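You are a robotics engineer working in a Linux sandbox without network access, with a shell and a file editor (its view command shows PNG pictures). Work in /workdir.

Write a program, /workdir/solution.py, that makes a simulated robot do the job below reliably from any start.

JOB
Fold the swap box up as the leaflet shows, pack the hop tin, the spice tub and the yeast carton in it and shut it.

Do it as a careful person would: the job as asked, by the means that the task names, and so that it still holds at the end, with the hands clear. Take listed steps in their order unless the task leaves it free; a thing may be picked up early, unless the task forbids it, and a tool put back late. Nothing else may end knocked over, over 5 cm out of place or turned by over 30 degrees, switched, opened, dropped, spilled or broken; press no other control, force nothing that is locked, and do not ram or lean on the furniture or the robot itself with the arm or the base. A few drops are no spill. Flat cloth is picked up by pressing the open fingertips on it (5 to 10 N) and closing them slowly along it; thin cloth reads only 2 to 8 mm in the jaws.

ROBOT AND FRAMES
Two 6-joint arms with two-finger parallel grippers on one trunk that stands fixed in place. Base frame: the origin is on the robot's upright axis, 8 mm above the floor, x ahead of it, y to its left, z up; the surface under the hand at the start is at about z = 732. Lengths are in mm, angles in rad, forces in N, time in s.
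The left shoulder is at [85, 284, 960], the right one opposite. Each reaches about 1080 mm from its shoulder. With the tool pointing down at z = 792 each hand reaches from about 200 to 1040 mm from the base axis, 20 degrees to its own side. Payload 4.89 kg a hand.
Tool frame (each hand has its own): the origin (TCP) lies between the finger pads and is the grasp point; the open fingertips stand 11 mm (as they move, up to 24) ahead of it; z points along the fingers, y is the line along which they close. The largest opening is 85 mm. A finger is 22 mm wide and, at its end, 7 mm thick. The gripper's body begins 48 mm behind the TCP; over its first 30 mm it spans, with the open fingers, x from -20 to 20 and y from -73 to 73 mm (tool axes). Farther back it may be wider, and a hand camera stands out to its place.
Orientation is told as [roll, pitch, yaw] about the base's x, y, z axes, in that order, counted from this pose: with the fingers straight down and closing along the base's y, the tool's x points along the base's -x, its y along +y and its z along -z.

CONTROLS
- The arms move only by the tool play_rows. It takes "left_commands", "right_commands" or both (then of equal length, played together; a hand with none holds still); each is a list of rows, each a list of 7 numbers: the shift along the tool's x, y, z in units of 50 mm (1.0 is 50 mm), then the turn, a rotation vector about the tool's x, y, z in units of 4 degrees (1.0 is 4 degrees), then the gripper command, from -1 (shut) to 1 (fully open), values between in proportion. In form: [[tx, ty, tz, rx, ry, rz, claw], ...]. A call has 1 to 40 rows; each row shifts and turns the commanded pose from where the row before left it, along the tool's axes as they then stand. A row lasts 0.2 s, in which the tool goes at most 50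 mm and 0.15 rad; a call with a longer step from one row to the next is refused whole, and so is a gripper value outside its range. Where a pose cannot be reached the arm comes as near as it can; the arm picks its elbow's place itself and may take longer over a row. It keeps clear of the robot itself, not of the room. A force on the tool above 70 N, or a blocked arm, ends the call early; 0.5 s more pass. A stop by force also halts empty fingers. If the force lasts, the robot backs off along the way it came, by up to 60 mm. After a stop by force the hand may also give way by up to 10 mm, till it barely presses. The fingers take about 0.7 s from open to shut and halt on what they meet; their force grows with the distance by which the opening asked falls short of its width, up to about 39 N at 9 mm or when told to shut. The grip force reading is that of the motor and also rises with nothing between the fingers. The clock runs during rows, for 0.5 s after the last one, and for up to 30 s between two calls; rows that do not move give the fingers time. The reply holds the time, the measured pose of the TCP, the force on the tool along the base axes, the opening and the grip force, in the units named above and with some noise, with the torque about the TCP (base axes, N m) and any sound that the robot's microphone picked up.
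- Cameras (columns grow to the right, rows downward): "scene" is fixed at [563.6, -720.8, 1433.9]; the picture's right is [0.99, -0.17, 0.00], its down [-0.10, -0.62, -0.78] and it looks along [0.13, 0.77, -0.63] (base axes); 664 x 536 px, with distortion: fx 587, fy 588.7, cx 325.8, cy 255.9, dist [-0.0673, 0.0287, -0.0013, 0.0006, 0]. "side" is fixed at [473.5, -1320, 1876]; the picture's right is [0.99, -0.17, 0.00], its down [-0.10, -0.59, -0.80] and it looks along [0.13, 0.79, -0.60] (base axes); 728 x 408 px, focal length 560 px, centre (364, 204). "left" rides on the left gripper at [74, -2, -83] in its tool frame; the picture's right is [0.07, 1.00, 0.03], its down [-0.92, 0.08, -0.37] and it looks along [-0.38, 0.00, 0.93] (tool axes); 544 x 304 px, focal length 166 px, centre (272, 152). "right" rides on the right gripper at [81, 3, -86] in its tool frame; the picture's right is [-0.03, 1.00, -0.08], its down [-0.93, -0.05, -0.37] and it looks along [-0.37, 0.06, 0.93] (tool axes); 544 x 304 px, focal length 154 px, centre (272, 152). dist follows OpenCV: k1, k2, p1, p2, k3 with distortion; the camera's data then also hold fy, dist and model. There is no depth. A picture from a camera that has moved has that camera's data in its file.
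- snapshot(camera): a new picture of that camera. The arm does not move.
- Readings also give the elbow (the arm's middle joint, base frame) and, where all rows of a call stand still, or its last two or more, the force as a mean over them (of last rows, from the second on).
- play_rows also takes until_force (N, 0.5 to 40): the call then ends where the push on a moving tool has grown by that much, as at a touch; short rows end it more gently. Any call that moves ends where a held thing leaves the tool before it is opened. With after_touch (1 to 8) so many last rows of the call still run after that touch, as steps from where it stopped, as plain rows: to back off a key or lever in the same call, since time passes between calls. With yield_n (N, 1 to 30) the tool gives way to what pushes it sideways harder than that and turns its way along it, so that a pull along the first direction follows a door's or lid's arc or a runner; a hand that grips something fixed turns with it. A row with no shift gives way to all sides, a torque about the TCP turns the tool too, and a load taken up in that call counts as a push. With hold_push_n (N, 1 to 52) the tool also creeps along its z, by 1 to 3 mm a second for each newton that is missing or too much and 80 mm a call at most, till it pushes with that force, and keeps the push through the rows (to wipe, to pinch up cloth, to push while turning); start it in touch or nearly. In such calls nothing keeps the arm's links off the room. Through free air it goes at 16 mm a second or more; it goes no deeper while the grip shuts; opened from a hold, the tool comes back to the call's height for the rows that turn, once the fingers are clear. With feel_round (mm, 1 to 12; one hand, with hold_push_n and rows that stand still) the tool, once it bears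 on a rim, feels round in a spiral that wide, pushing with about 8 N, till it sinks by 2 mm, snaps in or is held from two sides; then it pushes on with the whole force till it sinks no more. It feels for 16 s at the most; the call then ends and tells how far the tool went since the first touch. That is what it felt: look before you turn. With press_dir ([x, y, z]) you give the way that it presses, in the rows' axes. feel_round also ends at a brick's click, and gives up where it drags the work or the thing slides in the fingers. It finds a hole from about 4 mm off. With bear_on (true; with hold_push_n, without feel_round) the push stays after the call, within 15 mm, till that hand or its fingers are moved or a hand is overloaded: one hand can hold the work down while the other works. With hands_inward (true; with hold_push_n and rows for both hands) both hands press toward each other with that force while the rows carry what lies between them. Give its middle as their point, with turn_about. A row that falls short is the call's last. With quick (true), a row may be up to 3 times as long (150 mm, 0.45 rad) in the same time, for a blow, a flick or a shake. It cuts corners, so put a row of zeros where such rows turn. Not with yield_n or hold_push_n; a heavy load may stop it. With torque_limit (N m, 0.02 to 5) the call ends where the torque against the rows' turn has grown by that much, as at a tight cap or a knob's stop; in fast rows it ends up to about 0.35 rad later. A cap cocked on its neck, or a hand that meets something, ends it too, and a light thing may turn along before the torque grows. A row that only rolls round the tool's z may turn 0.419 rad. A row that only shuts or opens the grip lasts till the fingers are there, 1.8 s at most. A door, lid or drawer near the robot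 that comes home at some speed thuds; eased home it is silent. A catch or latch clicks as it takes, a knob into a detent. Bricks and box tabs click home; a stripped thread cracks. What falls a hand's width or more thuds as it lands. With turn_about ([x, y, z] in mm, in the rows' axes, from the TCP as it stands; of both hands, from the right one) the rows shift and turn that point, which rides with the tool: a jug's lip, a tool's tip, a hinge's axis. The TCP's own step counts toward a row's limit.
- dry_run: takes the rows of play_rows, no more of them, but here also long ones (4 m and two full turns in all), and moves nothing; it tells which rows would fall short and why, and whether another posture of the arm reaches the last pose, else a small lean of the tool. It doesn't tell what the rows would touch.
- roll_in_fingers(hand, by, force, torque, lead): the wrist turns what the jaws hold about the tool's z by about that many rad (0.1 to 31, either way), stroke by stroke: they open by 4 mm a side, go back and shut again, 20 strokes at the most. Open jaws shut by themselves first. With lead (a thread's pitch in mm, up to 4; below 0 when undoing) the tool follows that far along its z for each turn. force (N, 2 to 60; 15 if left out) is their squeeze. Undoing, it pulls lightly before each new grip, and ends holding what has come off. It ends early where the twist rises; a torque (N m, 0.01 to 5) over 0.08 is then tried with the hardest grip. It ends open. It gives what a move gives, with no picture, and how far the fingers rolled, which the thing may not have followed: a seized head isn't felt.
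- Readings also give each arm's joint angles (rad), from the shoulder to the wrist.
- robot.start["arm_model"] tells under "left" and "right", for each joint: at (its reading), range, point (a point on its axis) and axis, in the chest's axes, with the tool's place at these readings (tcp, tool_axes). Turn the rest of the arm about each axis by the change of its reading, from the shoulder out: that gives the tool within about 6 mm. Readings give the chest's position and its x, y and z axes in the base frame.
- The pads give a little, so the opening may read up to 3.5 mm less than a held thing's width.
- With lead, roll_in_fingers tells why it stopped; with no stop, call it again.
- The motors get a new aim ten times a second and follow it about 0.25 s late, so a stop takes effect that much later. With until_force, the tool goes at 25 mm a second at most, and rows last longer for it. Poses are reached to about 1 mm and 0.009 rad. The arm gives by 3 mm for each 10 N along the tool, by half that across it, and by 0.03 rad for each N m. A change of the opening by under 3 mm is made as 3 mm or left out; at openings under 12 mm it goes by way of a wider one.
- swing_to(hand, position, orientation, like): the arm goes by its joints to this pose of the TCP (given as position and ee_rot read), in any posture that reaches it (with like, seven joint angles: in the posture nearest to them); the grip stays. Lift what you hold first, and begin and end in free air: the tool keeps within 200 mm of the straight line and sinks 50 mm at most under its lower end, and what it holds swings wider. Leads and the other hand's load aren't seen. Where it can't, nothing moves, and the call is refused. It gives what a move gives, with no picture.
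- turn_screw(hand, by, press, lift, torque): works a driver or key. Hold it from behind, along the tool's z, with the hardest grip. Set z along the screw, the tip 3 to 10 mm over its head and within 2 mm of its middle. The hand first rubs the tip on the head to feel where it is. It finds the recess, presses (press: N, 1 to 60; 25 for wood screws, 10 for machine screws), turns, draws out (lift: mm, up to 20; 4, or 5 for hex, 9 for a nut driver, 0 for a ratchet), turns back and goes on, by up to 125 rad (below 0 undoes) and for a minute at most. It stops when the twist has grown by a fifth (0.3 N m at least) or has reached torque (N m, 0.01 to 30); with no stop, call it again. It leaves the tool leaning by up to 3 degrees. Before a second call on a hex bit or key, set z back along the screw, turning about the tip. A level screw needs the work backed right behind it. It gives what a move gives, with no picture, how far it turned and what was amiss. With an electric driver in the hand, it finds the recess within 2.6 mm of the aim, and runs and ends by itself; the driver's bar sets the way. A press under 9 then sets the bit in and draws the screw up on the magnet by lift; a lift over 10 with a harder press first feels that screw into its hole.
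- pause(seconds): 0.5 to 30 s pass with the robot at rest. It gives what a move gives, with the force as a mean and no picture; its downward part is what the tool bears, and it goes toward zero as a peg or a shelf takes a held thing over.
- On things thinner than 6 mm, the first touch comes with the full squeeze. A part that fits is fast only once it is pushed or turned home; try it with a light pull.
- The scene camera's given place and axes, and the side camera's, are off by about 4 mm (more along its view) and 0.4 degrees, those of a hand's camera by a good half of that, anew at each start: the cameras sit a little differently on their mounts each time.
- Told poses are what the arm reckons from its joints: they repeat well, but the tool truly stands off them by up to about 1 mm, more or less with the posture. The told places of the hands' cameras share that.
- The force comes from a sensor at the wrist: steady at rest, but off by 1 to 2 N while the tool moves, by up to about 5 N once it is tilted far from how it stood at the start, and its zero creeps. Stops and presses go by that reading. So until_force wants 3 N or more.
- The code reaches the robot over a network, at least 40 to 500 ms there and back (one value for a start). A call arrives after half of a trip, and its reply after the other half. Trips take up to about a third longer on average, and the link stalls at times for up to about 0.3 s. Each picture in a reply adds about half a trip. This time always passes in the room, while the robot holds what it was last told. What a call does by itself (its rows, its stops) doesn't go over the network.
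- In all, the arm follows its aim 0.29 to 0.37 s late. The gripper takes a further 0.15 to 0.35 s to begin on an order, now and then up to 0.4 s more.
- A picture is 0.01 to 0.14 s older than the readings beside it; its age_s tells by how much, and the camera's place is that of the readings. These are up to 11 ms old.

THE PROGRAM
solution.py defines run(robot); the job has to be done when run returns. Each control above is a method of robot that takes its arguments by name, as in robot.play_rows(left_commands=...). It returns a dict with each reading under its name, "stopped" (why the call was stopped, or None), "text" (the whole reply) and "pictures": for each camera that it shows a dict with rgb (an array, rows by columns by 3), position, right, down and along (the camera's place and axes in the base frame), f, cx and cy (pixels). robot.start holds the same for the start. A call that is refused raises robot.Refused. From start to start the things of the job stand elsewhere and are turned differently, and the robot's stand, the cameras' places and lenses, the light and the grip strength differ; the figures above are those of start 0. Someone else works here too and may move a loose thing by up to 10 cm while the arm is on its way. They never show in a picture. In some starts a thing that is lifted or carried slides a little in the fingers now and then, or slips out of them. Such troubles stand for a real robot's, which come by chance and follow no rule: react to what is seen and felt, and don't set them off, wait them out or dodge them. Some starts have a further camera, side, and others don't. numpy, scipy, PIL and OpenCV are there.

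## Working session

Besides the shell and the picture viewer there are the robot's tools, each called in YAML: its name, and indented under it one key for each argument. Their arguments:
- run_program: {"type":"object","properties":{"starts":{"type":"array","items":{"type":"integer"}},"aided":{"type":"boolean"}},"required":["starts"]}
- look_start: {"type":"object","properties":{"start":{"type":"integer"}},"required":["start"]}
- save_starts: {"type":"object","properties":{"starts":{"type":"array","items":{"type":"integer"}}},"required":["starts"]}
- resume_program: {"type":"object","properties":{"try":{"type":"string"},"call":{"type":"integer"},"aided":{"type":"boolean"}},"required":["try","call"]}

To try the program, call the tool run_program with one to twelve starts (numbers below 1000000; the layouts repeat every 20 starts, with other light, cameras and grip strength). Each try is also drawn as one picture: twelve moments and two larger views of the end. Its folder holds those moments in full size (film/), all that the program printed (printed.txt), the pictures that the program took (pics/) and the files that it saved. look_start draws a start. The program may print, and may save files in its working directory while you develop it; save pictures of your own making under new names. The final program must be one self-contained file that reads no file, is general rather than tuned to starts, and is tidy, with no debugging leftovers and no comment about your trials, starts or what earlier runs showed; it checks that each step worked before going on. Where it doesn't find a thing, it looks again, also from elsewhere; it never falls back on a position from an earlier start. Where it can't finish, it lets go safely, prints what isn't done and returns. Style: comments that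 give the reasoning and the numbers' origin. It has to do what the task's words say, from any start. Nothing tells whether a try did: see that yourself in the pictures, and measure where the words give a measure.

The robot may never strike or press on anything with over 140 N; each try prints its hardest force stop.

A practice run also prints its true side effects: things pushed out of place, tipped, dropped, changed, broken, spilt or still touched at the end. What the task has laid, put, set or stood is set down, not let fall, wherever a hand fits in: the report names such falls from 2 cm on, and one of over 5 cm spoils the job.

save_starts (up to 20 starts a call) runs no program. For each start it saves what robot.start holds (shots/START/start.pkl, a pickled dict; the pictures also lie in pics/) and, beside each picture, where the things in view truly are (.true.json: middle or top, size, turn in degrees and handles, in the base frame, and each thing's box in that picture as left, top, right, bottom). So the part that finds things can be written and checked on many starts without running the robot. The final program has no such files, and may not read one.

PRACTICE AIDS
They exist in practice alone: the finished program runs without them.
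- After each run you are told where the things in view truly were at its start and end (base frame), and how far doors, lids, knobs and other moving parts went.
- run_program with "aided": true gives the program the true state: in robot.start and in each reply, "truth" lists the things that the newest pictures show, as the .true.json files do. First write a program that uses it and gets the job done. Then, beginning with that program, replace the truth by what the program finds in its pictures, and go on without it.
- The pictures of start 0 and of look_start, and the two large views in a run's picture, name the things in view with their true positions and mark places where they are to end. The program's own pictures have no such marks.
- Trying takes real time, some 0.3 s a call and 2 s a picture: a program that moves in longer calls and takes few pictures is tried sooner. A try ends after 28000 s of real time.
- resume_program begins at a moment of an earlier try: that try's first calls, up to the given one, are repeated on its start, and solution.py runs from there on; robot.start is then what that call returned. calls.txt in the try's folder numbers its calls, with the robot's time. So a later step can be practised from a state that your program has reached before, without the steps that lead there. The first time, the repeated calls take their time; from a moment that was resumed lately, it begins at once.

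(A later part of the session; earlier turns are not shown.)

run_program:
  starts: [220,221,222,223,224,225,226,228,229,230,231,232]

```text
start 220: the program ran to its end; ended at 909 s after 345 calls; force stops 0; side effects: none; picture: runs/061_start220/film.png
truly, at the start (base frame, mm): swap box middle [659.0, 117.0, 734.0], turned -140.0 degrees; hop tin middle [678.0, 395.0, 743.0], turned 141.0 degrees; swap box inside top [660.0, 116.0, 735.0], turned -140.0 degrees; spice tub middle [574.0, 366.0, 743.0], turned 111.0 degrees; yeast carton middle [729.0, -290.0, 742.0], turned 155.0 degrees; swap box right back ear middle [643.0, -38.0, 734.0], turned to 0.0 degrees (shut 90.0, open 0.0); swap box left front ear middle [676.0, 272.0, 734.0], turned to -0.0 degrees (shut 90.0, open 0.0); swap box inner wall middle [551.0, 245.0, 734.0], turned to -0.0 degrees (shut 90.0, open 0.0); swap box wall top middle [570.0, 222.0, 734.0], turned to -0.0 degrees (shut 90.0, open 0.0); swap box right lid wing middle [720.0, -113.0, 734.0], turned to 0.0 degrees (shut 90.0, open 0.0); swap box front wall middle [589.0, 200.0, 734.0], turned to -0.0 degrees (shut 90.0, open 0.0); swap box right side middle [573.0, 44.0, 734.0], turned to -0.0 degrees (shut 90.0, open 0.0); swap box back wall middle [729.0, 34.0, 734.0], turned to -0.0 degrees (shut 90.0, open 0.0); swap box left side middle [746.0, 190.0, 734.0], turned to -0.0 degrees (shut 90.0, open 0.0); swap box lid middle [796.0, -44.0, 734.0], turned to 0.0 degrees (shut 90.0, open 0.0); swap box right front ear middle [504.0, 126.0, 734.0], turned to -0.0 degrees (shut 90.0, open 0.0)
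truly, at the end (base frame, mm): swap box middle [633.0, 70.0, 734.0], turned -170.0 degrees; hop tin middle [670.0, 86.0, 746.0], turned -149.0 degrees; swap box inside top [633.0, 68.0, 735.0], turned -170.0 degrees; spice tub middle [590.0, 72.0, 746.0], turned 116.0 degrees; yeast carton middle [641.0, 26.0, 745.0], turned -170.0 degrees; swap box wall top middle [619.0, 147.0, 786.0], turned to 94.0 degrees (shut 90.0, open 0.0); swap box lid middle [634.0, 63.0, 783.0], turned to 94.7 degrees (shut 90.0, open 0.0); swap box front wall middle [618.0, 151.0, 760.0], turned to 89.5 degrees (shut 90.0, open 0.0); swap box back wall middle [647.0, -11.0, 760.0], turned to 87.8 degrees (shut 90.0, open 0.0); swap box inner wall middle [620.0, 144.0, 760.0], turned to 85.2 degrees (shut 90.0, open 0.0); swap box lid flap middle [620.0, 139.0, 758.0], turned to 85.1 degrees (shut 90.0, open 0.0); swap box right front ear middle [562.0, 137.0, 760.0], turned to 89.6 degrees (shut 90.0, open 0.0); swap box left front ear middle [675.0, 157.0, 760.0], turned to 89.6 degrees (shut 90.0, open 0.0); swap box left back ear middle [703.0, 3.0, 760.0], turned to 89.5 degrees (shut 90.0, open 0.0); swap box right back ear middle [590.0, -17.0, 760.0], turned to 89.5 degrees (shut 90.0, open 0.0); swap box left lid wing middle [713.0, 80.0, 763.0], turned to 94.4 degrees (shut 90.0, open 0.0)
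truly, parts that move: swap box right back ear turns from 90 (shut) to 0 (open) degrees: 0 at the start, -43.8 to 147.9 on the way, 89.5 at the end; swap box left front ear turns from 90 (shut) to 0 (open) degrees: -0 at the start, -39 to 143.6 on the way, 89.6 at the end; swap box inner wall turns from 90 (shut) to 0 (open) degrees: -0 at the start, -1.4 to 110.4 on the way, 85.2 at the end; swap box wall top turns from 90 (shut) to 0 (open) degrees: -0 at the start, -0 to 98.1 on the way, 94 at the end; swap box right lid wing turns from 90 (shut) to 0 (open) degrees: 0 at the start, 0 to 161.4 on the way, 95.3 at the end; swap box front wall turns from 90 (shut) to 0 (open) degrees: -0 at the start, -0 to 90.7 on the way, 89.5 at the end; swap box right side turns from 90 (shut) to 0 (open) degrees: -0 at the start, -0 to 150.7 on the way, 89.8 at the end; swap box back wall turns from 90 (shut) to 0 (open) degrees: -0 at the start, -0.1 to 90.5 on the way, 87.8 at the end
make room round the blank: stopped in row 5 (right hand): the held thing left the tool; the commanded pose is now the measured one
pack the yeast carton: stopped in row 3 (right hand): the held thing left the tool; the commanded pose is now the measured one
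shut the lid: the flap stands at 64 degrees
The box is folded, packed and shut.

start 221: the program ran to its end; ended at 646 s after 268 calls; force stops 0; side effects: none; picture: runs/061_start221/film.png
truly, at the start (base frame, mm): swap box middle [629.0, 36.0, 737.0], turned -157.0 degrees; hop tin middle [570.0, 422.0, 747.0], turned 108.0 degrees; swap box inside top [630.0, 35.0, 739.0], turned -157.0 degrees; spice tub middle [719.0, 303.0, 747.0], turned 117.0 degrees; yeast carton middle [848.0, -360.0, 746.0], turned 137.0 degrees; swap box right lid wing middle [618.0, -201.0, 737.0], turned to 0.0 degrees (shut 90.0, open 0.0); swap box lid middle [711.0, -159.0, 737.0], turned to 0.0 degrees (shut 90.0, open 0.0); swap box lid flap middle [749.0, -249.0, 737.0], turned to 0.0 degrees (shut 90.0, open 0.0); swap box inner wall middle [565.0, 191.0, 737.0], turned to -0.0 degrees (shut 90.0, open 0.0); swap box right back ear middle [567.0, -107.0, 737.0], turned to 0.0 degrees (shut 90.0, open 0.0); swap box wall top middle [576.0, 164.0, 737.0], turned to -0.0 degrees (shut 90.0, open 0.0); swap box back wall middle [671.0, -64.0, 737.0], turned to -0.0 degrees (shut 90.0, open 0.0); swap box left lid wing middle [807.0, -122.0, 737.0], turned to 0.0 degrees (shut 90.0, open 0.0); swap box front wall middle [588.0, 136.0, 737.0], turned to -0.0 degrees (shut 90.0, open 0.0); swap box left front ear middle [692.0, 179.0, 737.0], turned to -0.0 degrees (shut 90.0, open 0.0); swap box right front ear middle [484.0, 92.0, 737.0], turned to -0.0 degrees (shut 90.0, open 0.0)
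truly, at the end (base frame, mm): swap box middle [634.0, 53.0, 737.0], turned -164.0 degrees; hop tin middle [666.0, 72.0, 750.0], turned 124.0 degrees; spice tub middle [591.0, 51.0, 750.0], turned 131.0 degrees; yeast carton middle [650.0, 9.0, 749.0], turned -164.0 degrees; swap box wall top middle [613.0, 129.0, 790.0], turned to 93.0 degrees (shut 90.0, open 0.0); swap box lid middle [636.0, 47.0, 787.0], turned to 94.7 degrees (shut 90.0, open 0.0); swap box back wall middle [657.0, -26.0, 764.0], turned to 87.8 degrees (shut 90.0, open 0.0); swap box front wall middle [612.0, 132.0, 764.0], turned to 89.5 degrees (shut 90.0, open 0.0); swap box inner wall middle [614.0, 125.0, 764.0], turned to 86.2 degrees (shut 90.0, open 0.0); swap box lid flap middle [615.0, 121.0, 762.0], turned to 85.1 degrees (shut 90.0, open 0.0); swap box right front ear middle [558.0, 113.0, 764.0], turned to 89.6 degrees (shut 90.0, open 0.0); swap box left back ear middle [711.0, -7.0, 764.0], turned to 89.5 degrees (shut 90.0, open 0.0); swap box left front ear middle [668.0, 144.0, 764.0], turned to 89.6 degrees (shut 90.0, open 0.0); swap box left lid wing middle [713.0, 71.0, 767.0], turned to 94.4 degrees (shut 90.0, open 0.0); swap box right side middle [551.0, 30.0, 764.0], turned to 89.9 degrees (shut 90.0, open 0.0); swap box left side middle [717.0, 77.0, 764.0], turned to 89.9 degrees (shut 90.0, open 0.0)
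truly, parts that move: swap box right lid wing turns from 90 (shut) to 0 (open) degrees: 0 at the start, 0 to 159.3 on the way, 93.8 at the end; swap box lid turns from 90 (shut) to 0 (open) degrees: 0 at the start, 0 to 94.7 on the way, 94.7 at the end; swap box lid flap turns from 90 (shut) to 0 (open) degrees: 0 at the start, 0 to 99.5 on the way, 85.1 at the end; swap box inner wall turns from 90 (shut) to 0 (open) degrees: -0 at the start, -0.2 to 111.4 on the way, 86.2 at the end; swap box right back ear turns from 90 (shut) to 0 (open) degrees: 0 at the start, -55.8 to 148 on the way, 89.5 at the end; swap box wall top turns from 90 (shut) to 0 (open) degrees: -0 at the start, -0 to 97.4 on the way, 93 at the end; swap box back wall turns from 90 (shut) to 0 (open) degrees: -0 at the start, -0.1 to 90.5 on the way, 87.8 at the end; swap box left lid wing turns from 90 (shut) to 0 (open) degrees: 0 at the start, 0 to 160.4 on the way, 94.4 at the end
The box is folded, packed and shut.

start 222: the program ran to its end; ended at 727 s after 297 calls; force stops 0; side effects: none; picture: runs/061_start222/film.png
truly, at the start (base frame, mm): swap box middle [561.0, -7.0, 738.0], turned -27.0 degrees; hop tin middle [474.0, 451.0, 747.0], turned 119.0 degrees; swap box inside top [562.0, -5.0, 739.0], turned -27.0 degrees; spice tub middle [681.0, -218.0, 747.0], turned 115.0 degrees; yeast carton middle [425.0, 267.0, 747.0], turned -53.0 degrees; swap box right front ear middle [613.0, -154.0, 738.0], turned to -0.0 degrees (shut 90.0, open 0.0); marmalade jar middle [621.0, 601.0, 790.0], turned 113.0 degrees; swap box right side middle [662.0, -58.0, 738.0], turned to -0.0 degrees (shut 90.0, open 0.0); swap box wall top middle [498.0, -130.0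, 738.0], turned to -0.0 degrees (shut 90.0, open 0.0); swap box front wall middle [512.0, -103.0, 738.0], turned to -0.0 degrees (shut 90.0, open 0.0); swap box inner wall middle [485.0, -156.0, 738.0], turned to -0.0 degrees (shut 90.0, open 0.0); swap box lid flap middle [703.0, 269.0, 738.0], turned to 0.0 degrees (shut 90.0, open 0.0); swap box right back ear middle [711.0, 37.0, 738.0], turned to 0.0 degrees (shut 90.0, open 0.0); swap box left lid wing middle [568.0, 231.0, 738.0], turned to 0.0 degrees (shut 90.0, open 0.0); marmalade jar middle [931.0, 514.0, 790.0], turned 34.0 degrees; swap box lid middle [658.0, 181.0, 738.0], turned to 0.0 degrees (shut 90.0, open 0.0)
truly, at the end (base frame, mm): swap box middle [594.0, -88.0, 738.0], turned -1.0 degrees; hop tin middle [633.0, -98.0, 750.0], turned 117.0 degrees; swap box inside top [594.0, -86.0, 739.0], turned -1.0 degrees; spice tub middle [553.0, -96.0, 750.0], turned 113.0 degrees; yeast carton middle [595.0, -41.0, 750.0], turned -1.0 degrees; swap box wall top middle [592.0, -166.0, 791.0], turned to 94.5 degrees (shut 90.0, open 0.0); swap box lid middle [594.0, -81.0, 788.0], turned to 94.7 degrees (shut 90.0, open 0.0); swap box back wall middle [596.0, -5.0, 765.0], turned to 87.8 degrees (shut 90.0, open 0.0); swap box front wall middle [592.0, -170.0, 765.0], turned to 89.5 degrees (shut 90.0, open 0.0); swap box inner wall middle [592.0, -163.0, 764.0], turned to 84.8 degrees (shut 90.0, open 0.0); swap box lid flap middle [592.0, -158.0, 762.0], turned to 85.0 degrees (shut 90.0, open 0.0); swap box left back ear middle [539.0, -8.0, 764.0], turned to 89.5 degrees (shut 90.0, open 0.0); swap box right back ear middle [653.0, -11.0, 765.0], turned to 89.5 degrees (shut 90.0, open 0.0);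 swap box right front ear middle [649.0, -168.0, 765.0], turned to 89.6 degrees (shut 90.0, open 0.0); swap box left front ear middle [535.0, -165.0, 764.0], turned to 89.6 degrees (shut 90.0, open 0.0); swap box left lid wing middle [514.0, -81.0, 767.0], turned to 95.5 degrees (shut 90.0, open 0.0)
truly, parts that move: swap box right front ear turns from 90 (shut) to 0 (open) degrees: -0 at the start, -46.4 to 143.3 on the way, 89.6 at the end; swap box right side turns from 90 (shut) to 0 (open) degrees: -0 at the start, -0 to 151.4 on the way, 89.9 at the end; swap box wall top turns from 90 (shut) to 0 (open) degrees: -0 at the start, -0 to 98.1 on the way, 94.5 at the end; swap box front wall turns from 90 (shut) to 0 (open) degrees: -0 at the start, -0 to 90.6 on the way, 89.5 at the end; swap box inner wall turns from 90 (shut) to 0 (open) degrees: -0 at the start, -1.4 to 110.9 on the way, 84.8 at the end; swap box lid flap turns from 90 (shut) to 0 (open) degrees: 0 at the start, 0 to 98.4 on the way, 85 at the end; swap box right back ear turns from 90 (shut) to 0 (open) degrees: 0 at the start, -46.4 to 146.2 on the way, 89.5 at the end; swap box left lid wing turns from 90 (shut) to 0 (open) degrees: 0 at the start, 0 to 162.3 on the way, 95.5 at the end
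The box is folded, packed and shut.

start 223: the program ran to its end; ended at 694 s after 280 calls; force stops 0; side effects: none; picture: runs/061_start223/film.png
truly, at the start (base frame, mm): swap box middle [568.0, 27.0, 751.0], turned -160.0 degrees; hop tin middle [487.0, 363.0, 760.0], turned 44.0 degrees; swap box inside top [568.0, 25.0, 753.0], turned -160.0 degrees; spice tub middle [503.0, -379.0, 760.0], turned 165.0 degrees; yeast carton middle [632.0, 408.0, 760.0], turned -14.0 degrees; swap box left front ear middle [637.0, 167.0, 751.0], turned to -0.0 degrees (shut 90.0, open 0.0); swap box inner wall middle [510.0, 184.0, 751.0], turned to -0.0 degrees (shut 90.0, open 0.0); marmalade jar middle [679.0, 524.0, 804.0], turned -156.0 degrees; swap box wall top middle [520.0, 157.0, 751.0], turned to -0.0 degrees (shut 90.0, open 0.0); swap box front wall middle [530.0, 129.0, 751.0], turned to -0.0 degrees (shut 90.0, open 0.0); swap box lid middle [641.0, -171.0, 751.0], turned to 0.0 degrees (shut 90.0, open 0.0); swap box back wall middle [605.0, -75.0, 751.0], turned to -0.0 degrees (shut 90.0, open 0.0); swap box right lid wing middle [546.0, -210.0, 751.0], turned to 0.0 degrees (shut 90.0, open 0.0); swap box left side middle [674.0, 66.0, 751.0], turned to -0.0 degrees (shut 90.0, open 0.0); swap box right back ear middle [499.0, -113.0, 751.0], turned to 0.0 degrees (shut 90.0, open 0.0); swap box left lid wing middle [738.0, -139.0, 751.0], turned to 0.0 degrees (shut 90.0, open 0.0)
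truly, at the end (base frame, mm): swap box middle [564.0, 58.0, 751.0], turned 172.0 degrees; hop tin middle [603.0, 62.0, 763.0], turned 36.0 degrees; swap box inside top [563.0, 56.0, 753.0], turned 172.0 degrees; spice tub middle [524.0, 73.0, 763.0], turned 157.0 degrees; yeast carton middle [557.0, 11.0, 763.0], turned 172.0 degrees; swap box wall top middle [574.0, 136.0, 804.0], turned to 93.8 degrees (shut 90.0, open 0.0); swap box lid middle [563.0, 51.0, 801.0], turned to 94.7 degrees (shut 90.0, open 0.0); swap box back wall middle [552.0, -24.0, 778.0], turned to 87.8 degrees (shut 90.0, open 0.0); swap box front wall middle [575.0, 139.0, 778.0], turned to 89.5 degrees (shut 90.0, open 0.0); swap box inner wall middle [574.0, 132.0, 778.0], turned to 85.4 degrees (shut 90.0, open 0.0); swap box lid flap middle [573.0, 128.0, 776.0], turned to 85.0 degrees (shut 90.0, open 0.0); swap box right back ear middle [496.0, -12.0, 778.0], turned to 89.5 degrees (shut 90.0, open 0.0); swap box left back ear middle [609.0, -28.0, 778.0], turned to 89.5 degrees (shut 90.0, open 0.0); swap box right front ear middle [518.0, 144.0, 778.0], turned to 89.6 degrees (shut 90.0, open 0.0); swap box left front ear middle [631.0, 128.0, 778.0], turned to 89.6 degrees (shut 90.0, open 0.0); swap box right lid wing middle [483.0, 64.0, 780.0], turned to 95.0 degrees (shut 90.0, open 0.0)
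truly, parts that move: swap box left front ear turns from 90 (shut) to 0 (open) degrees: -0 at the start, -36.8 to 147 on the way, 89.6 at the end; swap box inner wall turns from 90 (shut) to 0 (open) degrees: -0 at the start, -1.4 to 111.6 on the way, 85.4 at the end; swap box wall top turns from 90 (shut) to 0 (open) degrees: -0 at the start, -0 to 98.1 on the way, 93.8 at the end; swap box front wall turns from 90 (shut) to 0 (open) degrees: -0 at the start, -0 to 90.6 on the way, 89.5 at the end; swap box lid turns from 90 (shut) to 0 (open) degrees: 0 at the start, 0 to 94.7 on the way, 94.7 at the end; swap box back wall turns from 90 (shut) to 0 (open) degrees: -0 at the start, -0.1 to 90.5 on the way, 87.8 at the end; swap box right lid wing turns from 90 (shut) to 0 (open) degrees: 0 at the start, 0 to 161.7 on the way, 95 at the end; swap box left side turns from 90 (shut) to 0 (open) degrees: -0 at the start, -0 to 149 on the way, 89.9 at the end
shut the lid: the flap stands at 64 degrees
The box is folded, packed and shut.

start 224: the program ran to its end; ended at 753 s after 275 calls; force stops 0; side effects: none; picture: runs/061_start224/film.png
truly, at the start (base frame, mm): swap box middle [587.0, 218.0, 740.0], turned -158.0 degrees; hop tin middle [579.0, -230.0, 750.0], turned -29.0 degrees; swap box inside top [588.0, 217.0, 742.0], turned -158.0 degrees; spice tub middle [414.0, 458.0, 751.0], turned -161.0 degrees; yeast carton middle [639.0, 656.0, 749.0], turned 153.0 degrees; swap box right lid wing middle [571.0, -19.0, 740.0], turned to 0.0 degrees (shut 90.0, open 0.0); swap box right back ear middle [522.0, 77.0, 740.0], turned to 0.0 degrees (shut 90.0, open 0.0); swap box lid middle [665.0, 22.0, 740.0], turned to 0.0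 degrees (shut 90.0, open 0.0); swap box lid flap middle [702.0, -69.0, 740.0], turned to 0.0 degrees (shut 90.0, open 0.0); swap box back wall middle [627.0, 118.0, 740.0], turned to -0.0 degrees (shut 90.0, open 0.0); swap box left lid wing middle [762.0, 57.0, 740.0], turned to 0.0 degrees (shut 90.0, open 0.0); swap box right side middle [482.0, 176.0, 740.0], turned to -0.0 degrees (shut 90.0, open 0.0); swap box left back ear middle [732.0, 160.0, 740.0], turned to 0.0 degrees (shut 90.0, open 0.0); empty beer bottle middle [776.0, 703.0, 854.0], turned -100.0 degrees; swap box inner wall middle [525.0, 374.0, 740.0], turned to -0.0 degrees (shut 90.0, open 0.0); swap box left front ear middle [652.0, 360.0, 740.0], turned to -0.0 degrees (shut 90.0, open 0.0)
truly, at the end (base frame, mm): swap box middle [582.0, 206.0, 740.0], turned -176.0 degrees; hop tin middle [622.0, 219.0, 753.0], turned -25.0 degrees; swap box inside top [582.0, 204.0, 742.0], turned -176.0 degrees; spice tub middle [540.0, 212.0, 754.0], turned -157.0 degrees; yeast carton middle [587.0, 161.0, 752.0], turned -176.0 degrees; swap box wall top middle [576.0, 284.0, 793.0], turned to 94.8 degrees (shut 90.0, open 0.0); swap box lid middle [583.0, 199.0, 790.0], turned to 94.7 degrees (shut 90.0, open 0.0); swap box back wall middle [589.0, 123.0, 767.0], turned to 87.8 degrees (shut 90.0, open 0.0); swap box front wall middle [576.0, 287.0, 767.0], turned to 89.5 degrees (shut 90.0, open 0.0); swap box inner wall middle [576.0, 280.0, 767.0], turned to 84.5 degrees (shut 90.0, open 0.0); swap box lid flap middle [577.0, 276.0, 765.0], turned to 85.0 degrees (shut 90.0, open 0.0); swap box right back ear middle [531.0, 123.0, 767.0], turned to 89.5 degrees (shut 90.0, open 0.0); swap box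 left back ear middle [645.0, 132.0, 767.0], turned to 89.5 degrees (shut 90.0, open 0.0); swap box right front ear middle [519.0, 279.0, 767.0], turned to 89.6 degrees (shut 90.0, open 0.0); swap box left front ear middle [633.0, 288.0, 767.0], turned to 89.6 degrees (shut 90.0, open 0.0); swap box right lid wing middle [503.0, 195.0, 769.0], turned to 95.0 degrees (shut 90.0, open 0.0)
truly, parts that move: swap box right lid wing turns from 90 (shut) to 0 (open) degrees: 0 at the start, 0 to 161.4 on the way, 95 at the end; swap box right back ear turns from 90 (shut) to 0 (open) degrees: 0 at the start, -52 to 147.2 on the way, 89.5 at the end; swap box lid turns from 90 (shut) to 0 (open) degrees: 0 at the start, 0 to 94.7 on the way, 94.7 at the end; swap box lid flap turns from 90 (shut) to 0 (open) degrees: 0 at the start, 0 to 97 on the way, 85 at the end; swap box back wall turns from 90 (shut) to 0 (open) degrees: -0 at the start, -0.1 to 90.5 on the way, 87.8 at the end; swap box left lid wing turns from 90 (shut) to 0 (open) degrees: 0 at the start, 0 to 160.4 on the way, 94.8 at the end; swap box right side turns from 90 (shut) to 0 (open) degrees: -0 at the start, -0 to 152.9 on the way, 90 at the end; swap box left back ear turns from 90 (shut) to 0 (open) degrees: 0 at the start, -48.3 to 146.4 on the way, 89.5 at the end
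The box is folded, packed and shut.

start 225: the program ran to its end; ended at 689 s after 294 calls; force stops 0; side effects: none; picture: runs/061_start225/film.png
truly, at the start (base frame, mm): swap box middle [542.0, 6.0, 736.0], turned -25.0 degrees; hop tin middle [634.0, 414.0, 747.0], turned 8.0 degrees; swap box inside top [542.0, 8.0, 738.0], turned -25.0 degrees; spice tub middle [701.0, -253.0, 746.0], turned -43.0 degrees; yeast carton middle [537.0, 519.0, 745.0], turned -12.0 degrees; swap box right front ear middle [598.0, -139.0, 736.0], turned to -0.0 degrees (shut 90.0, open 0.0); swap box lid flap middle [673.0, 287.0, 736.0], turned to 0.0 degrees (shut 90.0, open 0.0); swap box left lid wing middle [540.0, 244.0, 736.0], turned to 0.0 degrees (shut 90.0, open 0.0); swap box wall top middle [483.0, -119.0, 736.0], turned to -0.0 degrees (shut 90.0, open 0.0); swap box inner wall middle [471.0, -146.0, 736.0], turned to -0.0 degrees (shut 90.0, open 0.0); swap box right side middle [644.0, -42.0, 736.0], turned to -0.0 degrees (shut 90.0, open 0.0); swap box front wall middle [496.0, -92.0, 736.0], turned to -0.0 degrees (shut 90.0, open 0.0); swap box lid middle [631.0, 198.0, 736.0], turned to 0.0 degrees (shut 90.0, open 0.0); disc case middle [729.0, 650.0, 797.0], turned 145.0 degrees; swap box right back ear middle [690.0, 56.0, 736.0], turned to 0.0 degrees (shut 90.0, open 0.0); swap box left back ear middle [485.0, 152.0, 736.0], turned to 0.0 degrees (shut 90.0, open 0.0)
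truly, at the end (base frame, mm): swap box middle [582.0, 22.0, 736.0], turned 13.0 degrees; hop tin middle [624.0, 22.0, 750.0], turned 23.0 degrees; swap box inside top [581.0, 24.0, 738.0], turned 13.0 degrees; spice tub middle [543.0, 4.0, 749.0], turned -30.0 degrees; swap box wall top middle [599.0, -55.0, 789.0], turned to 94.7 degrees (shut 90.0, open 0.0); swap box lid middle [580.0, 29.0, 786.0], turned to 94.7 degrees (shut 90.0, open 0.0); swap box front wall middle [600.0, -58.0, 763.0], turned to 89.5 degrees (shut 90.0, open 0.0); swap box back wall middle [563.0, 103.0, 763.0], turned to 87.8 degrees (shut 90.0, open 0.0); swap box inner wall middle [598.0, -51.0, 763.0], turned to 84.5 degrees (shut 90.0, open 0.0); swap box lid flap middle [597.0, -47.0, 761.0], turned to 85.0 degrees (shut 90.0, open 0.0); swap box left front ear middle [543.0, -67.0, 763.0], turned to 89.6 degrees (shut 90.0, open 0.0); swap box right front ear middle [655.0, -42.0, 763.0], turned to 89.6 degrees (shut 90.0, open 0.0); swap box left back ear middle [509.0, 86.0, 763.0], turned to 89.5 degrees (shut 90.0, open 0.0); swap box right back ear middle [620.0, 111.0, 763.0], turned to 89.5 degrees (shut 90.0, open 0.0); swap box left lid wing middle [502.0, 9.0, 766.0], turned to 94.6 degrees (shut 90.0, open 0.0); swap box right lid wing middle [659.0, 44.0, 766.0], turned to 94.7 degrees (shut 90.0, open 0.0)
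truly, parts that move: swap box right front ear turns from 90 (shut) to 0 (open) degrees: -0 at the start, -44.1 to 144 on the way, 89.6 at the end; swap box lid flap turns from 90 (shut) to 0 (open) degrees: 0 at the start, 0 to 98.5 on the way, 85 at the end; swap box left lid wing turns from 90 (shut) to 0 (open) degrees: 0 at the start, 0 to 160.7 on the way, 94.6 at the end; swap box wall top turns from 90 (shut) to 0 (open) degrees: -0 at the start, -0 to 97.7 on the way, 94.7 at the end; swap box inner wall turns from 90 (shut) to 0 (open) degrees: -0 at the start, -1.4 to 111.7 on the way, 84.5 at the end; swap box right side turns from 90 (shut) to 0 (open) degrees: -0 at the start, -0 to 150.8 on the way, 89.8 at the end; swap box front wall turns from 90 (shut) to 0 (open) degrees: -0 at the start, -0 to 90.8 on the way, 89.5 at the end; swap box lid turns from 90 (shut) to 0 (open) degrees: 0 at the start, 0 to 94.7 on the way, 94.7 at the end
pack the yeast carton: stopped in row 7 (left hand): the held thing left the tool; the commanded pose is now the measured one
The box is folded, packed and shut.

start 226: the program ran to its end; ended at 684 s after 273 calls; force stops 0; side effects: none; picture: runs/061_start226/film.png
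truly, at the start (base frame, mm): swap box middle [788.0, 97.0, 745.0], turned -178.0 degrees; hop tin middle [788.0, -437.0, 755.0], turned -143.0 degrees; swap box inside top [788.0, 95.0, 747.0], turned -178.0 degrees; spice tub middle [699.0, 404.0, 754.0], turned -45.0 degrees; yeast carton middle [831.0, 387.0, 754.0], turned 122.0 degrees; screen cleaner middle [712.0, 559.0, 814.0], turned -47.0 degrees; swap box right lid wing middle [692.0, -121.0, 745.0], turned to 0.0 degrees (shut 90.0, open 0.0); swap box right front ear middle [671.0, 201.0, 745.0], turned to -0.0 degrees (shut 90.0, open 0.0); swap box inner wall middle [782.0, 264.0, 745.0], turned to -0.0 degrees (shut 90.0, open 0.0); swap box wall top middle [783.0, 235.0, 745.0], turned to -0.0 degrees (shut 90.0, open 0.0); swap box front wall middle [784.0, 205.0, 745.0], turned to -0.0 degrees (shut 90.0, open 0.0); swap box lid flap middle [797.0, -213.0, 745.0], turned to 0.0 degrees (shut 90.0, open 0.0); swap box lid middle [794.0, -114.0, 745.0], turned to 0.0 degrees (shut 90.0, open 0.0); swap box right back ear middle [678.0, -14.0, 745.0], turned to 0.0 degrees (shut 90.0, open 0.0); swap box right side middle [674.0, 93.0, 745.0], turned to -0.0 degrees (shut 90.0, open 0.0); swap box back wall middle [791.0, -11.0, 745.0], turned to -0.0 degrees (shut 90.0, open 0.0)
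truly, at the end (base frame, mm): swap box middle [697.0, 65.0, 745.0], turned -177.0 degrees; hop tin middle [736.0, 77.0, 758.0], turned -143.0 degrees; swap box inside top [697.0, 63.0, 747.0], turned -177.0 degrees; spice tub middle [656.0, 74.0, 757.0], turned -42.0 degrees; swap box wall top middle [694.0, 143.0, 798.0], turned to 94.3 degrees (shut 90.0, open 0.0); swap box lid middle [698.0, 58.0, 795.0], turned to 94.7 degrees (shut 90.0, open 0.0); swap box front wall middle [693.0, 147.0, 772.0], turned to 89.5 degrees (shut 90.0, open 0.0); swap box back wall middle [701.0, -18.0, 772.0], turned to 87.8 degrees (shut 90.0, open 0.0); swap box inner wall middle [694.0, 139.0, 771.0], turned to 84.9 degrees (shut 90.0, open 0.0); swap box lid flap middle [694.0, 135.0, 769.0], turned to 85.0 degrees (shut 90.0, open 0.0); swap box left front ear middle [751.0, 146.0, 772.0], turned to 89.6 degrees (shut 90.0, open 0.0); swap box right front ear middle [636.0, 141.0, 772.0], turned to 89.6 degrees (shut 90.0, open 0.0); swap box right back ear middle [644.0, -16.0, 772.0], turned to 89.5 degrees (shut 90.0, open 0.0); swap box left back ear middle [758.0, -11.0, 772.0], turned to 89.5 degrees (shut 90.0, open 0.0); swap box right lid wing middle [617.0, 57.0, 774.0], turned to 93.9 degrees (shut 90.0, open 0.0); swap box left lid wing middle [778.0, 64.0, 774.0], turned to 93.9 degrees (shut 90.0, open 0.0)
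truly, parts that move: swap box right lid wing turns from 90 (shut) to 0 (open) degrees: 0 at the start, 0 to 159.5 on the way, 93.9 at the end; swap box right front ear turns from 90 (shut) to 0 (open) degrees: -0 at the start, -54.1 to 148.1 on the way, 89.6 at the end; swap box inner wall turns from 90 (shut) to 0 (open) degrees: -0 at the start, -0.2 to 111.3 on the way, 84.9 at the end; swap box wall top turns from 90 (shut) to 0 (open) degrees: -0 at the start, -0 to 97.6 on the way, 94.3 at the end; swap box front wall turns from 90 (shut) to 0 (open) degrees: -0 at the start, -0 to 90.6 on the way, 89.5 at the end; swap box lid flap turns from 90 (shut) to 0 (open) degrees: 0 at the start, 0 to 100.4 on the way, 85 at the end; swap box lid turns from 90 (shut) to 0 (open) degrees: 0 at the start, 0 to 94.7 on the way, 94.7 at the end; swap box right back ear turns from 90 (shut) to 0 (open) degrees: 0 at the start, -54 to 147.7 on the way, 89.5 at the end
The box is folded, packed and shut.

start 228: the program crashed; ended at 579 s after 233 calls; force stops 0; side effects: hb yeast carton is still touched; picture: runs/061_start228/film.png
truly, at the start (base frame, mm): swap box middle [550.0, 97.0, 746.0], turned 160.0 degrees; hop tin middle [654.0, 444.0, 756.0], turned -150.0 degrees; swap box inside top [549.0, 95.0, 747.0], turned 160.0 degrees; spice tub middle [498.0, -459.0, 755.0], turned 137.0 degrees; yeast carton middle [631.0, 365.0, 755.0], turned -114.0 degrees; swap box left lid wing middle [572.0, -140.0, 746.0], turned to 0.0 degrees (shut 90.0, open 0.0); swap box left back ear middle [619.0, -43.0, 746.0], turned to 0.0 degrees (shut 90.0, open 0.0); swap box lid middle [477.0, -102.0, 746.0], turned to 0.0 degrees (shut 90.0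, open 0.0); swap box back wall middle [513.0, -5.0, 746.0], turned to -0.0 degrees (shut 90.0, open 0.0); swap box lid flap middle [443.0, -194.0, 746.0], turned to 0.0 degrees (shut 90.0, open 0.0); swap box right front ear middle [481.0, 237.0, 746.0], turned to -0.0 degrees (shut 90.0, open 0.0); swap box left side middle [656.0, 58.0, 746.0], turned to -0.0 degrees (shut 90.0, open 0.0); swap box inner wall middle [608.0, 254.0, 746.0], turned to -0.0 degrees (shut 90.0, open 0.0); swap box wall top middle [597.0, 226.0, 746.0], turned to -0.0 degrees (shut 90.0, open 0.0); swap box right lid wing middle [380.0, -70.0, 746.0], turned to 0.0 degrees (shut 90.0, open 0.0); swap box front wall middle [587.0, 198.0, 746.0], turned to -0.0 degrees (shut 90.0, open 0.0)
truly, at the end (base frame, mm): swap box middle [603.0, 52.0, 746.0], turned 176.0 degrees; hop tin middle [643.0, 59.0, 759.0], turned 163.0 degrees; swap box inside top [603.0, 50.0, 747.0], turned 176.0 degrees; spice tub middle [563.0, 65.0, 758.0], turned 133.0 degrees; yeast carton middle [631.0, 365.0, 755.0], turned -114.0 degrees; swap box front wall middle [608.0, 133.0, 773.0], turned to 89.5 degrees (shut 90.0, open 0.0); swap box wall top middle [608.0, 130.0, 799.0], turned to 93.8 degrees (shut 90.0, open 0.0); swap box inner wall middle [608.0, 126.0, 772.0], turned to 85.4 degrees (shut 90.0, open 0.0); winter ale bottle middle [818.0, 504.0, 860.0], turned 159.0 degrees; swap box left front ear middle [665.0, 126.0, 773.0], turned to 89.6 degrees (shut 90.0, open 0.0); swap box right front ear middle [551.0, 133.0, 772.0], turned to 89.6 degrees (shut 90.0, open 0.0); marmalade jar middle [632.0, -526.0, 798.0], turned -180.0 degrees; swap box left side middle [689.0, 46.0, 773.0], turned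 to 89.8 degrees (shut 90.0, open 0.0); swap box right side middle [517.0, 57.0, 773.0], turned to 90.0 degrees (shut 90.0, open 0.0); swap box lid flap middle [588.0, -186.0, 903.0], turned to 39.8 degrees (shut 90.0, open 0.0); swap box left back ear middle [655.0, -32.0, 772.0], turned to 85.2 degrees (shut 90.0, open 0.0)
truly, parts that move: swap box left lid wing turns from 90 (shut) to 0 (open) degrees: 0 at the start, 0 to 160.8 on the way, 94.8 at the end; swap box left back ear turns from 90 (shut) to 0 (open) degrees: 0 at the start, -46.5 to 146.2 on the way, 85.2 at the end; swap box lid turns from 90 (shut) to 0 (open) degrees: 0 at the start, 0 to 11.9 on the way, 11.9 at the end; swap box back wall turns from 90 (shut) to 0 (open) degrees: -0 at the start, -0.1 to 74.1 on the way, 32.2 at the end; swap box lid flap turns from 90 (shut) to 0 (open) degrees: 0 at the start, 0 to 47.2 on the way, 39.8 at the end; swap box right front ear turns from 90 (shut) to 0 (open) degrees: -0 at the start, -54.2 to 148.1 on the way, 89.6 at the end; swap box left side turns from 90 (shut) to 0 (open) degrees: -0 at the start, -0 to 151.5 on the way, 89.8 at the end; swap box inner wall turns from 90 (shut) to 0 (open) degrees: -0 at the start, -1.4 to 111.6 on the way, 85.4 at the end
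pack the yeast carton: stopped in row 3 (left hand): the held thing left the tool; the commanded pose is now the measured one
Traceback (most recent call last):
  File "solution.py", line 1404, in run
    step()
    ~~~~^^
  File "solution.py", line 1357, in pack
    self.pick(name, h, R)
    ~~~~~~~~~^^^^^^^^^^^^
  File "solution.py", line 1210, in pick
    self.go(h, *[at(GRIP_HEIGHT, w=w, step=5)] * 3)
    ~~~~~~~^^^^^^^^^^^^^^^^^^^^^^^^^^^^^^^^^^^^^^^^
  File "solution.py", line 733, in go
    self.both({h: ways})
    ~~~~~~~~~^^^^^^^^^^^
  File "solution.py", line 730, in both
    raise Setback(stopped)
<run_path>.Setback: stopped in row 3 (left hand): the held thing left the tool; the commanded pose is now the measured one

During handling of the above exception, another exception occurred:

Traceback (most recent call last):
  File "solution.py", line 1408, in run
    job.back_off()
    ~~~~~~~~~~~~^^
  File "solution.py", line 1392, in back_off
    self.release(self.rig.carrier, 0)
    ~~~~~~~~~~~~^^^^^^^^^^^^^^^^^^^^^
TypeError: Job.release() takes 2 positional arguments but 3 were given

start 229: the program ran to its end; ended at 771 s after 288 calls; force stops 0; side effects: none; picture: runs/061_start229/film.png
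truly, at the start (base frame, mm): swap box middle [573.0, 107.0, 744.0], turned 180.0 degrees; hop tin middle [662.0, -287.0, 752.0], turned 64.0 degrees; swap box inside top [573.0, 105.0, 745.0], turned 180.0 degrees; spice tub middle [723.0, 284.0, 754.0], turned 62.0 degrees; yeast carton middle [584.0, 375.0, 753.0], turned -66.0 degrees; swap box inner wall middle [574.0, 274.0, 744.0], turned to -0.0 degrees (shut 90.0, open 0.0); swap box wall top middle [574.0, 245.0, 744.0], turned to -0.0 degrees (shut 90.0, open 0.0); winter ale bottle middle [835.0, 510.0, 858.0], turned 62.0 degrees; swap box left front ear middle [687.0, 214.0, 744.0], turned to -0.0 degrees (shut 90.0, open 0.0); swap box front wall middle [574.0, 215.0, 744.0], turned to -0.0 degrees (shut 90.0, open 0.0); swap box lid middle [572.0, -105.0, 744.0], turned to 0.0 degrees (shut 90.0, open 0.0); swap box right lid wing middle [470.0, -107.0, 744.0], turned to 0.0 degrees (shut 90.0, open 0.0); swap box lid flap middle [572.0, -203.0, 744.0], turned to 0.0 degrees (shut 90.0, open 0.0); swap box back wall middle [573.0, -2.0, 744.0], turned to -0.0 degrees (shut 90.0, open 0.0); swap box right front ear middle [461.0, 215.0, 744.0], turned to -0.0 degrees (shut 90.0, open 0.0); swap box left lid wing middle [675.0, -108.0, 744.0], turned to 0.0 degrees (shut 90.0, open 0.0)
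truly, at the end (base frame, mm): swap box middle [635.0, -8.0, 744.0], turned -174.0 degrees; hop tin middle [674.0, 5.0, 755.0], turned 70.0 degrees; swap box inside top [635.0, -10.0, 745.0], turned -174.0 degrees; spice tub middle [592.0, -3.0, 757.0], turned 68.0 degrees; yeast carton middle [638.0, -55.0, 756.0], turned 6.0 degrees; swap box wall top middle [626.0, 70.0, 796.0], turned to 94.0 degrees (shut 90.0, open 0.0); swap box lid middle [635.0, -15.0, 793.0], turned to 94.7 degrees (shut 90.0, open 0.0); swap box front wall middle [626.0, 73.0, 770.0], turned to 89.5 degrees (shut 90.0, open 0.0); swap box back wall middle [643.0, -90.0, 770.0], turned to 87.8 degrees (shut 90.0, open 0.0); swap box inner wall middle [627.0, 66.0, 770.0], turned to 85.3 degrees (shut 90.0, open 0.0); swap box lid flap middle [627.0, 62.0, 768.0], turned to 85.0 degrees (shut 90.0, open 0.0); swap box right front ear middle [569.0, 64.0, 770.0], turned to 89.6 degrees (shut 90.0, open 0.0); swap box right back ear middle [586.0, -92.0, 770.0], turned to 89.5 degrees (shut 90.0, open 0.0); swap box left front ear middle [683.0, 76.0, 770.0], turned to 89.6 degrees (shut 90.0, open 0.0); swap box left back ear middle [700.0, -80.0, 770.0], turned to 89.5 degrees (shut 90.0, open 0.0); swap box right lid wing middle [556.0, -21.0, 773.0], turned to 95.6 degrees (shut 90.0, open 0.0)
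truly, parts that move: swap box inner wall turns from 90 (shut) to 0 (open) degrees: -0 at the start, -1.4 to 111.3 on the way, 85.3 at the end; swap box wall top turns from 90 (shut) to 0 (open) degrees: -0 at the start, -0 to 98.1 on the way, 94 at the end; swap box left front ear turns from 90 (shut) to 0 (open) degrees: -0 at the start, -50.8 to 144.2 on the way, 89.6 at the end; swap box front wall turns from 90 (shut) to 0 (open) degrees: -0 at the start, -0 to 90.5 on the way, 89.5 at the end; swap box lid turns from 90 (shut) to 0 (open) degrees: 0 at the start, 0 to 94.7 on the way, 94.7 at the end; swap box right lid wing turns from 90 (shut) to 0 (open) degrees: 0 at the start, 0 to 162.2 on the way, 95.6 at the end; swap box lid flap turns from 90 (shut) to 0 (open) degrees: 0 at the start, 0 to 97.7 on the way, 85 at the end; swap box back wall turns from 90 (shut) to 0 (open) degrees: -0 at the start, -0.1 to 90.5 on the way, 87.8 at the end
The box is folded, packed and shut.

start 230: the program ran to its end; ended at 789 s after 319 calls; force stops 0; side effects: none; picture: runs/061_start230/film.png
truly, at the start (base frame, mm): swap box middle [617.0, -134.0, 739.0], turned 20.0 degrees; hop tin middle [547.0, -568.0, 748.0], turned -177.0 degrees; swap box inside top [616.0, -133.0, 740.0], turned 20.0 degrees; spice tub middle [817.0, 6.0, 748.0], turned 47.0 degrees; yeast carton middle [624.0, 315.0, 747.0], turned 138.0 degrees; swap box right lid wing middle [638.0, 103.0, 739.0], turned to 0.0 degrees (shut 90.0, open 0.0); swap box inner wall middle [675.0, -291.0, 739.0], turned to -0.0 degrees (shut 90.0, open 0.0); swap box wall top middle [665.0, -264.0, 739.0], turned to -0.0 degrees (shut 90.0, open 0.0); swap box lid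 flap middle [509.0, 156.0, 739.0], turned to 0.0 degrees (shut 90.0, open 0.0); swap box lid middle [543.0, 64.0, 739.0], turned to 0.0 degrees (shut 90.0, open 0.0); swap box right back ear middle [685.0, 6.0, 739.0], turned to 0.0 degrees (shut 90.0, open 0.0); swap box left front ear middle [548.0, -274.0, 739.0], turned to -0.0 degrees (shut 90.0, open 0.0); swap box front wall middle [654.0, -236.0, 739.0], turned to -0.0 degrees (shut 90.0, open 0.0); swap box back wall middle [579.0, -33.0, 739.0], turned to -0.0 degrees (shut 90.0, open 0.0); empty beer bottle middle [956.0, 224.0, 852.0], turned 172.0 degrees; swap box right front ear middle [760.0, -196.0, 739.0], turned to -0.0 degrees (shut 90.0, open 0.0)
truly, at the end (base frame, mm): swap box middle [580.0, -147.0, 739.0], turned -2.0 degrees; hop tin middle [615.0, -157.0, 751.0], turned 121.0 degrees; swap box inside top [580.0, -146.0, 740.0], turned -2.0 degrees; spice tub middle [540.0, -154.0, 751.0], turned -104.0 degrees; yeast carton middle [583.0, -100.0, 750.0], turned 178.0 degrees; swap box wall top middle [578.0, -226.0, 792.0], turned to 93.7 degrees (shut 90.0, open 0.0); swap box lid middle [580.0, -140.0, 788.0], turned to 94.7 degrees (shut 90.0, open 0.0); swap box front wall middle [577.0, -229.0, 765.0], turned to 89.5 degrees (shut 90.0, open 0.0); swap box back wall middle [583.0, -65.0, 765.0], turned to 87.8 degrees (shut 90.0, open 0.0); swap box inner wall middle [578.0, -222.0, 765.0], turned to 85.5 degrees (shut 90.0, open 0.0); swap box lid flap middle [578.0, -217.0, 763.0], turned to 85.1 degrees (shut 90.0, open 0.0); swap box left front ear middle [520.0, -224.0, 765.0], turned to 89.6 degrees (shut 90.0, open 0.0); swap box left back ear middle [526.0, -67.0, 765.0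], turned to 89.5 degrees (shut 90.0, open 0.0); swap box right front ear middle [635.0, -227.0, 765.0], turned to 89.6 degrees (shut 90.0, open 0.0); swap box right back ear middle [640.0, -71.0, 765.0], turned to 89.5 degrees (shut 90.0, open 0.0); swap box left lid wing middle [500.0, -140.0, 768.0], turned to 94.7 degrees (shut 90.0, open 0.0)
truly, parts that move: swap box right lid wing turns from 90 (shut) to 0 (open) degrees: 0 at the start, 0 to 160.3 on the way, 94.7 at the end; swap box inner wall turns from 90 (shut) to 0 (open) degrees: -0 at the start, -1.4 to 111.5 on the way, 85.5 at the end; swap box wall top turns from 90 (shut) to 0 (open) degrees: -0 at the start, -0 to 98 on the way, 93.7 at the end; swap box lid flap turns from 90 (shut) to 0 (open) degrees: 0 at the start, 0 to 98.7 on the way, 85.1 at the end; swap box lid turns from 90 (shut) to 0 (open) degrees: 0 at the start, 0 to 94.7 on the way, 94.7 at the end; swap box right back ear turns from 90 (shut) to 0 (open) degrees: 0 at the start, -45.4 to 145.9 on the way, 89.5 at the end; swap box left front ear turns from 90 (shut) to 0 (open) degrees: -0 at the start, -54.1 to 147.2 on the way, 89.6 at the end; swap box front wall turns from 90 (shut) to 0 (open) degrees: -0 at the start, -0 to 90.6 on the way, 89.5 at the end
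pack the yeast carton: stopped in row 10 (left hand): the held thing left the tool; the commanded pose is now the measured one
The box is folded, packed and shut.

start 231: the program ran to its end; ended at 692 s after 287 calls; force stops 0; side effects: none; picture: runs/061_start231/film.png
truly, at the start (base frame, mm): swap box middle [492.0, -45.0, 743.0], turned -27.0 degrees; hop tin middle [490.0, 403.0, 752.0], turned 154.0 degrees; swap box inside top [493.0, -43.0, 744.0], turned -27.0 degrees; spice tub middle [647.0, 404.0, 752.0], turned -117.0 degrees; yeast carton middle [528.0, -300.0, 752.0], turned 151.0 degrees; swap box right front ear middle [545.0, -192.0, 743.0], turned to -0.0 degrees (shut 90.0, open 0.0); swap box right side middle [593.0, -96.0, 743.0], turned to -0.0 degrees (shut 90.0, open 0.0); swap box front wall middle [444.0, -142.0, 743.0], turned to -0.0 degrees (shut 90.0, open 0.0); swap box wall top middle [430.0, -168.0, 743.0], turned to -0.0 degrees (shut 90.0, open 0.0); winter ale bottle middle [723.0, 606.0, 857.0], turned -133.0 degrees; swap box inner wall middle [417.0, -195.0, 743.0], turned to 0.0 degrees (shut 90.0, open 0.0); swap box right back ear middle [642.0, 0.0, 743.0], turned to 0.0 degrees (shut 90.0, open 0.0); swap box back wall middle [541.0, 52.0, 743.0], turned to -0.0 degrees (shut 90.0, open 0.0); swap box left front ear middle [343.0, -90.0, 743.0], turned to -0.0 degrees (shut 90.0, open 0.0); swap box left side middle [391.0, 6.0, 743.0], turned to -0.0 degrees (shut 90.0, open 0.0); swap box right lid wing middle [681.0, 100.0, 743.0], turned to 0.0 degrees (shut 90.0, open 0.0)
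truly, at the end (base frame, mm): swap box middle [550.0, -5.0, 743.0], turned -13.0 degrees; hop tin middle [585.0, -22.0, 755.0], turned 140.0 degrees; swap box inside top [550.0, -4.0, 744.0], turned -13.0 degrees; spice tub middle [509.0, -3.0, 755.0], turned -134.0 degrees; yeast carton middle [560.0, 41.0, 755.0], turned 167.0 degrees; swap box wall top middle [532.0, -82.0, 795.0], turned to 94.0 degrees (shut 90.0, open 0.0); swap box lid middle [552.0, 1.0, 792.0], turned to 94.7 degrees (shut 90.0, open 0.0); swap box front wall middle [531.0, -85.0, 769.0], turned to 89.5 degrees (shut 90.0, open 0.0); swap box inner wall middle [533.0, -78.0, 769.0], turned to 85.3 degrees (shut 90.0, open 0.0); swap box back wall middle [569.0, 75.0, 769.0], turned to 87.8 degrees (shut 90.0, open 0.0); swap box lid flap middle [534.0, -74.0, 767.0], turned to 85.1 degrees (shut 90.0, open 0.0); swap box right front ear middle [588.0, -95.0, 769.0], turned to 89.6 degrees (shut 90.0, open 0.0); swap box left front ear middle [476.0, -68.0, 769.0], turned to 89.6 degrees (shut 90.0, open 0.0); swap box left back ear middle [513.0, 84.0, 769.0], turned to 89.5 degrees (shut 90.0, open 0.0); swap box right back ear middle [624.0, 58.0, 769.0], turned to 89.5 degrees (shut 90.0, open 0.0); swap box left lid wing middle [473.0, 18.0, 772.0], turned to 94.6 degrees (shut 90.0, open 0.0)
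truly, parts that move: swap box right front ear turns from 90 (shut) to 0 (open) degrees: -0 at the start, -50.9 to 146.5 on the way, 89.6 at the end; swap box right side turns from 90 (shut) to 0 (open) degrees: -0 at the start, -0 to 152.6 on the way, 89.7 at the end; swap box front wall turns from 90 (shut) to 0 (open) degrees: -0 at the start, -0 to 90.5 on the way, 89.5 at the end; swap box wall top turns from 90 (shut) to 0 (open) degrees: -0 at the start, -0 to 97.2 on the way, 94 at the end; swap box inner wall turns from 90 (shut) to 0 (open) degrees: 0 at the start, 0 to 111.1 on the way, 85.3 at the end; swap box right back ear turns from 90 (shut) to 0 (open) degrees: 0 at the start, -50.8 to 144.9 on the way, 89.5 at the end; swap box back wall turns from 90 (shut) to 0 (open) degrees: -0 at the start, -0.1 to 90.5 on the way, 87.8 at the end; swap box left front ear turns from 90 (shut) to 0 (open) degrees: -0 at the start, -53.4 to 146.7 on the way, 89.6 at the end
pack the spice tub: stopped in row 3 (left hand): the held thing left the tool; the commanded pose is now the measured one
The box is folded, packed and shut.

start 232: the program ran to its end; ended at 662 s after 269 calls; force stops 0; side effects: none; picture: runs/061_start232/film.png
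truly, at the start (base frame, mm): swap box middle [578.0, 233.0, 750.0], turned -175.0 degrees; hop tin middle [808.0, -82.0, 759.0], turned -108.0 degrees; swap box inside top [578.0, 232.0, 751.0], turned -175.0 degrees; spice tub middle [370.0, 530.0, 760.0], turned 89.0 degrees; yeast carton middle [422.0, 438.0, 758.0], turned 106.0 degrees; swap box right lid wing middle [496.0, 10.0, 750.0], turned to 0.0 degrees (shut 90.0, open 0.0); swap box right back ear middle [475.0, 116.0, 750.0], turned to 0.0 degrees (shut 90.0, open 0.0); swap box lid middle [597.0, 23.0, 750.0], turned to 0.0 degrees (shut 90.0, open 0.0); swap box back wall middle [588.0, 125.0, 750.0], turned to -0.0 degrees (shut 90.0, open 0.0); swap box right side middle [465.0, 223.0, 750.0], turned to -0.0 degrees (shut 90.0, open 0.0); winter ale bottle middle [355.0, 733.0, 864.0], turned 67.0 degrees; swap box lid flap middle [607.0, -75.0, 750.0], turned to 0.0 degrees (shut 90.0, open 0.0); swap box right front ear middle [455.0, 330.0, 750.0], turned to -0.0 degrees (shut 90.0, open 0.0); swap box inner wall middle [562.0, 400.0, 750.0], turned to -0.0 degrees (shut 90.0, open 0.0); swap box left lid wing middle [700.0, 29.0, 750.0], turned to 0.0 degrees (shut 90.0, open 0.0); swap box wall top middle [565.0, 371.0, 750.0], turned to -0.0 degrees (shut 90.0, open 0.0)
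truly, at the end (base frame, mm): swap box middle [585.0, 181.0, 750.0], turned -163.0 degrees; hop tin middle [624.0, 204.0, 762.0], turned -91.0 degrees; swap box inside top [585.0, 179.0, 751.0], turned -163.0 degrees; swap box wall top middle [562.0, 256.0, 802.0], turned to 93.9 degrees (shut 90.0, open 0.0); swap box lid middle [587.0, 174.0, 799.0], turned to 94.7 degrees (shut 90.0, open 0.0); swap box front wall middle [561.0, 259.0, 776.0], turned to 89.5 degrees (shut 90.0, open 0.0); swap box back wall middle [609.0, 102.0, 776.0], turned to 87.8 degrees (shut 90.0, open 0.0); swap box inner wall middle [563.0, 252.0, 776.0], turned to 85.4 degrees (shut 90.0, open 0.0); swap box lid flap middle [564.0, 248.0, 774.0], turned to 85.1 degrees (shut 90.0, open 0.0); swap box right back ear middle [553.0, 89.0, 776.0], turned to 89.5 degrees (shut 90.0, open 0.0); swap box left front ear middle [616.0, 273.0, 776.0], turned to 89.6 degrees (shut 90.0, open 0.0); swap box left back ear middle [662.0, 123.0, 776.0], turned to 89.5 degrees (shut 90.0, open 0.0); swap box right lid wing middle [509.0, 153.0, 779.0], turned to 95.0 degrees (shut 90.0, open 0.0); swap box left lid wing middle [663.0, 200.0, 779.0], turned to 94.6 degrees (shut 90.0, open 0.0); swap box right side middle [502.0, 156.0, 776.0], turned to 90.1 degrees (shut 90.0, open 0.0); swap box left side middle [667.0, 206.0, 776.0], turned to 90.4 degrees (shut 90.0, open 0.0)
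truly, parts that move: swap box right lid wing turns from 90 (shut) to 0 (open) degrees: 0 at the start, 0 to 161.3 on the way, 95 at the end; swap box right back ear turns from 90 (shut) to 0 (open) degrees: 0 at the start, -53.6 to 146.8 on the way, 89.5 at the end; swap box lid turns from 90 (shut) to 0 (open) degrees: 0 at the start, 0 to 94.7 on the way, 94.7 at the end; swap box back wall turns from 90 (shut) to 0 (open) degrees: -0 at the start, -0.1 to 90.5 on the way, 87.8 at the end; swap box right side turns from 90 (shut) to 0 (open) degrees: -0 at the start, -0 to 153.3 on the way, 90.1 at the end; swap box lid flap turns from 90 (shut) to 0 (open) degrees: 0 at the start, 0 to 99 on the way, 85.1 at the end; swap box right front ear turns from 90 (shut) to 0 (open) degrees: -0 at the start, -53.6 to 144.3 on the way, 89.6 at the end; swap box inner wall turns from 90 (shut) to 0 (open) degrees: -0 at the start, -0 to 111.2 on the way, 85.4 at the end
The box is folded, packed and shut.
```

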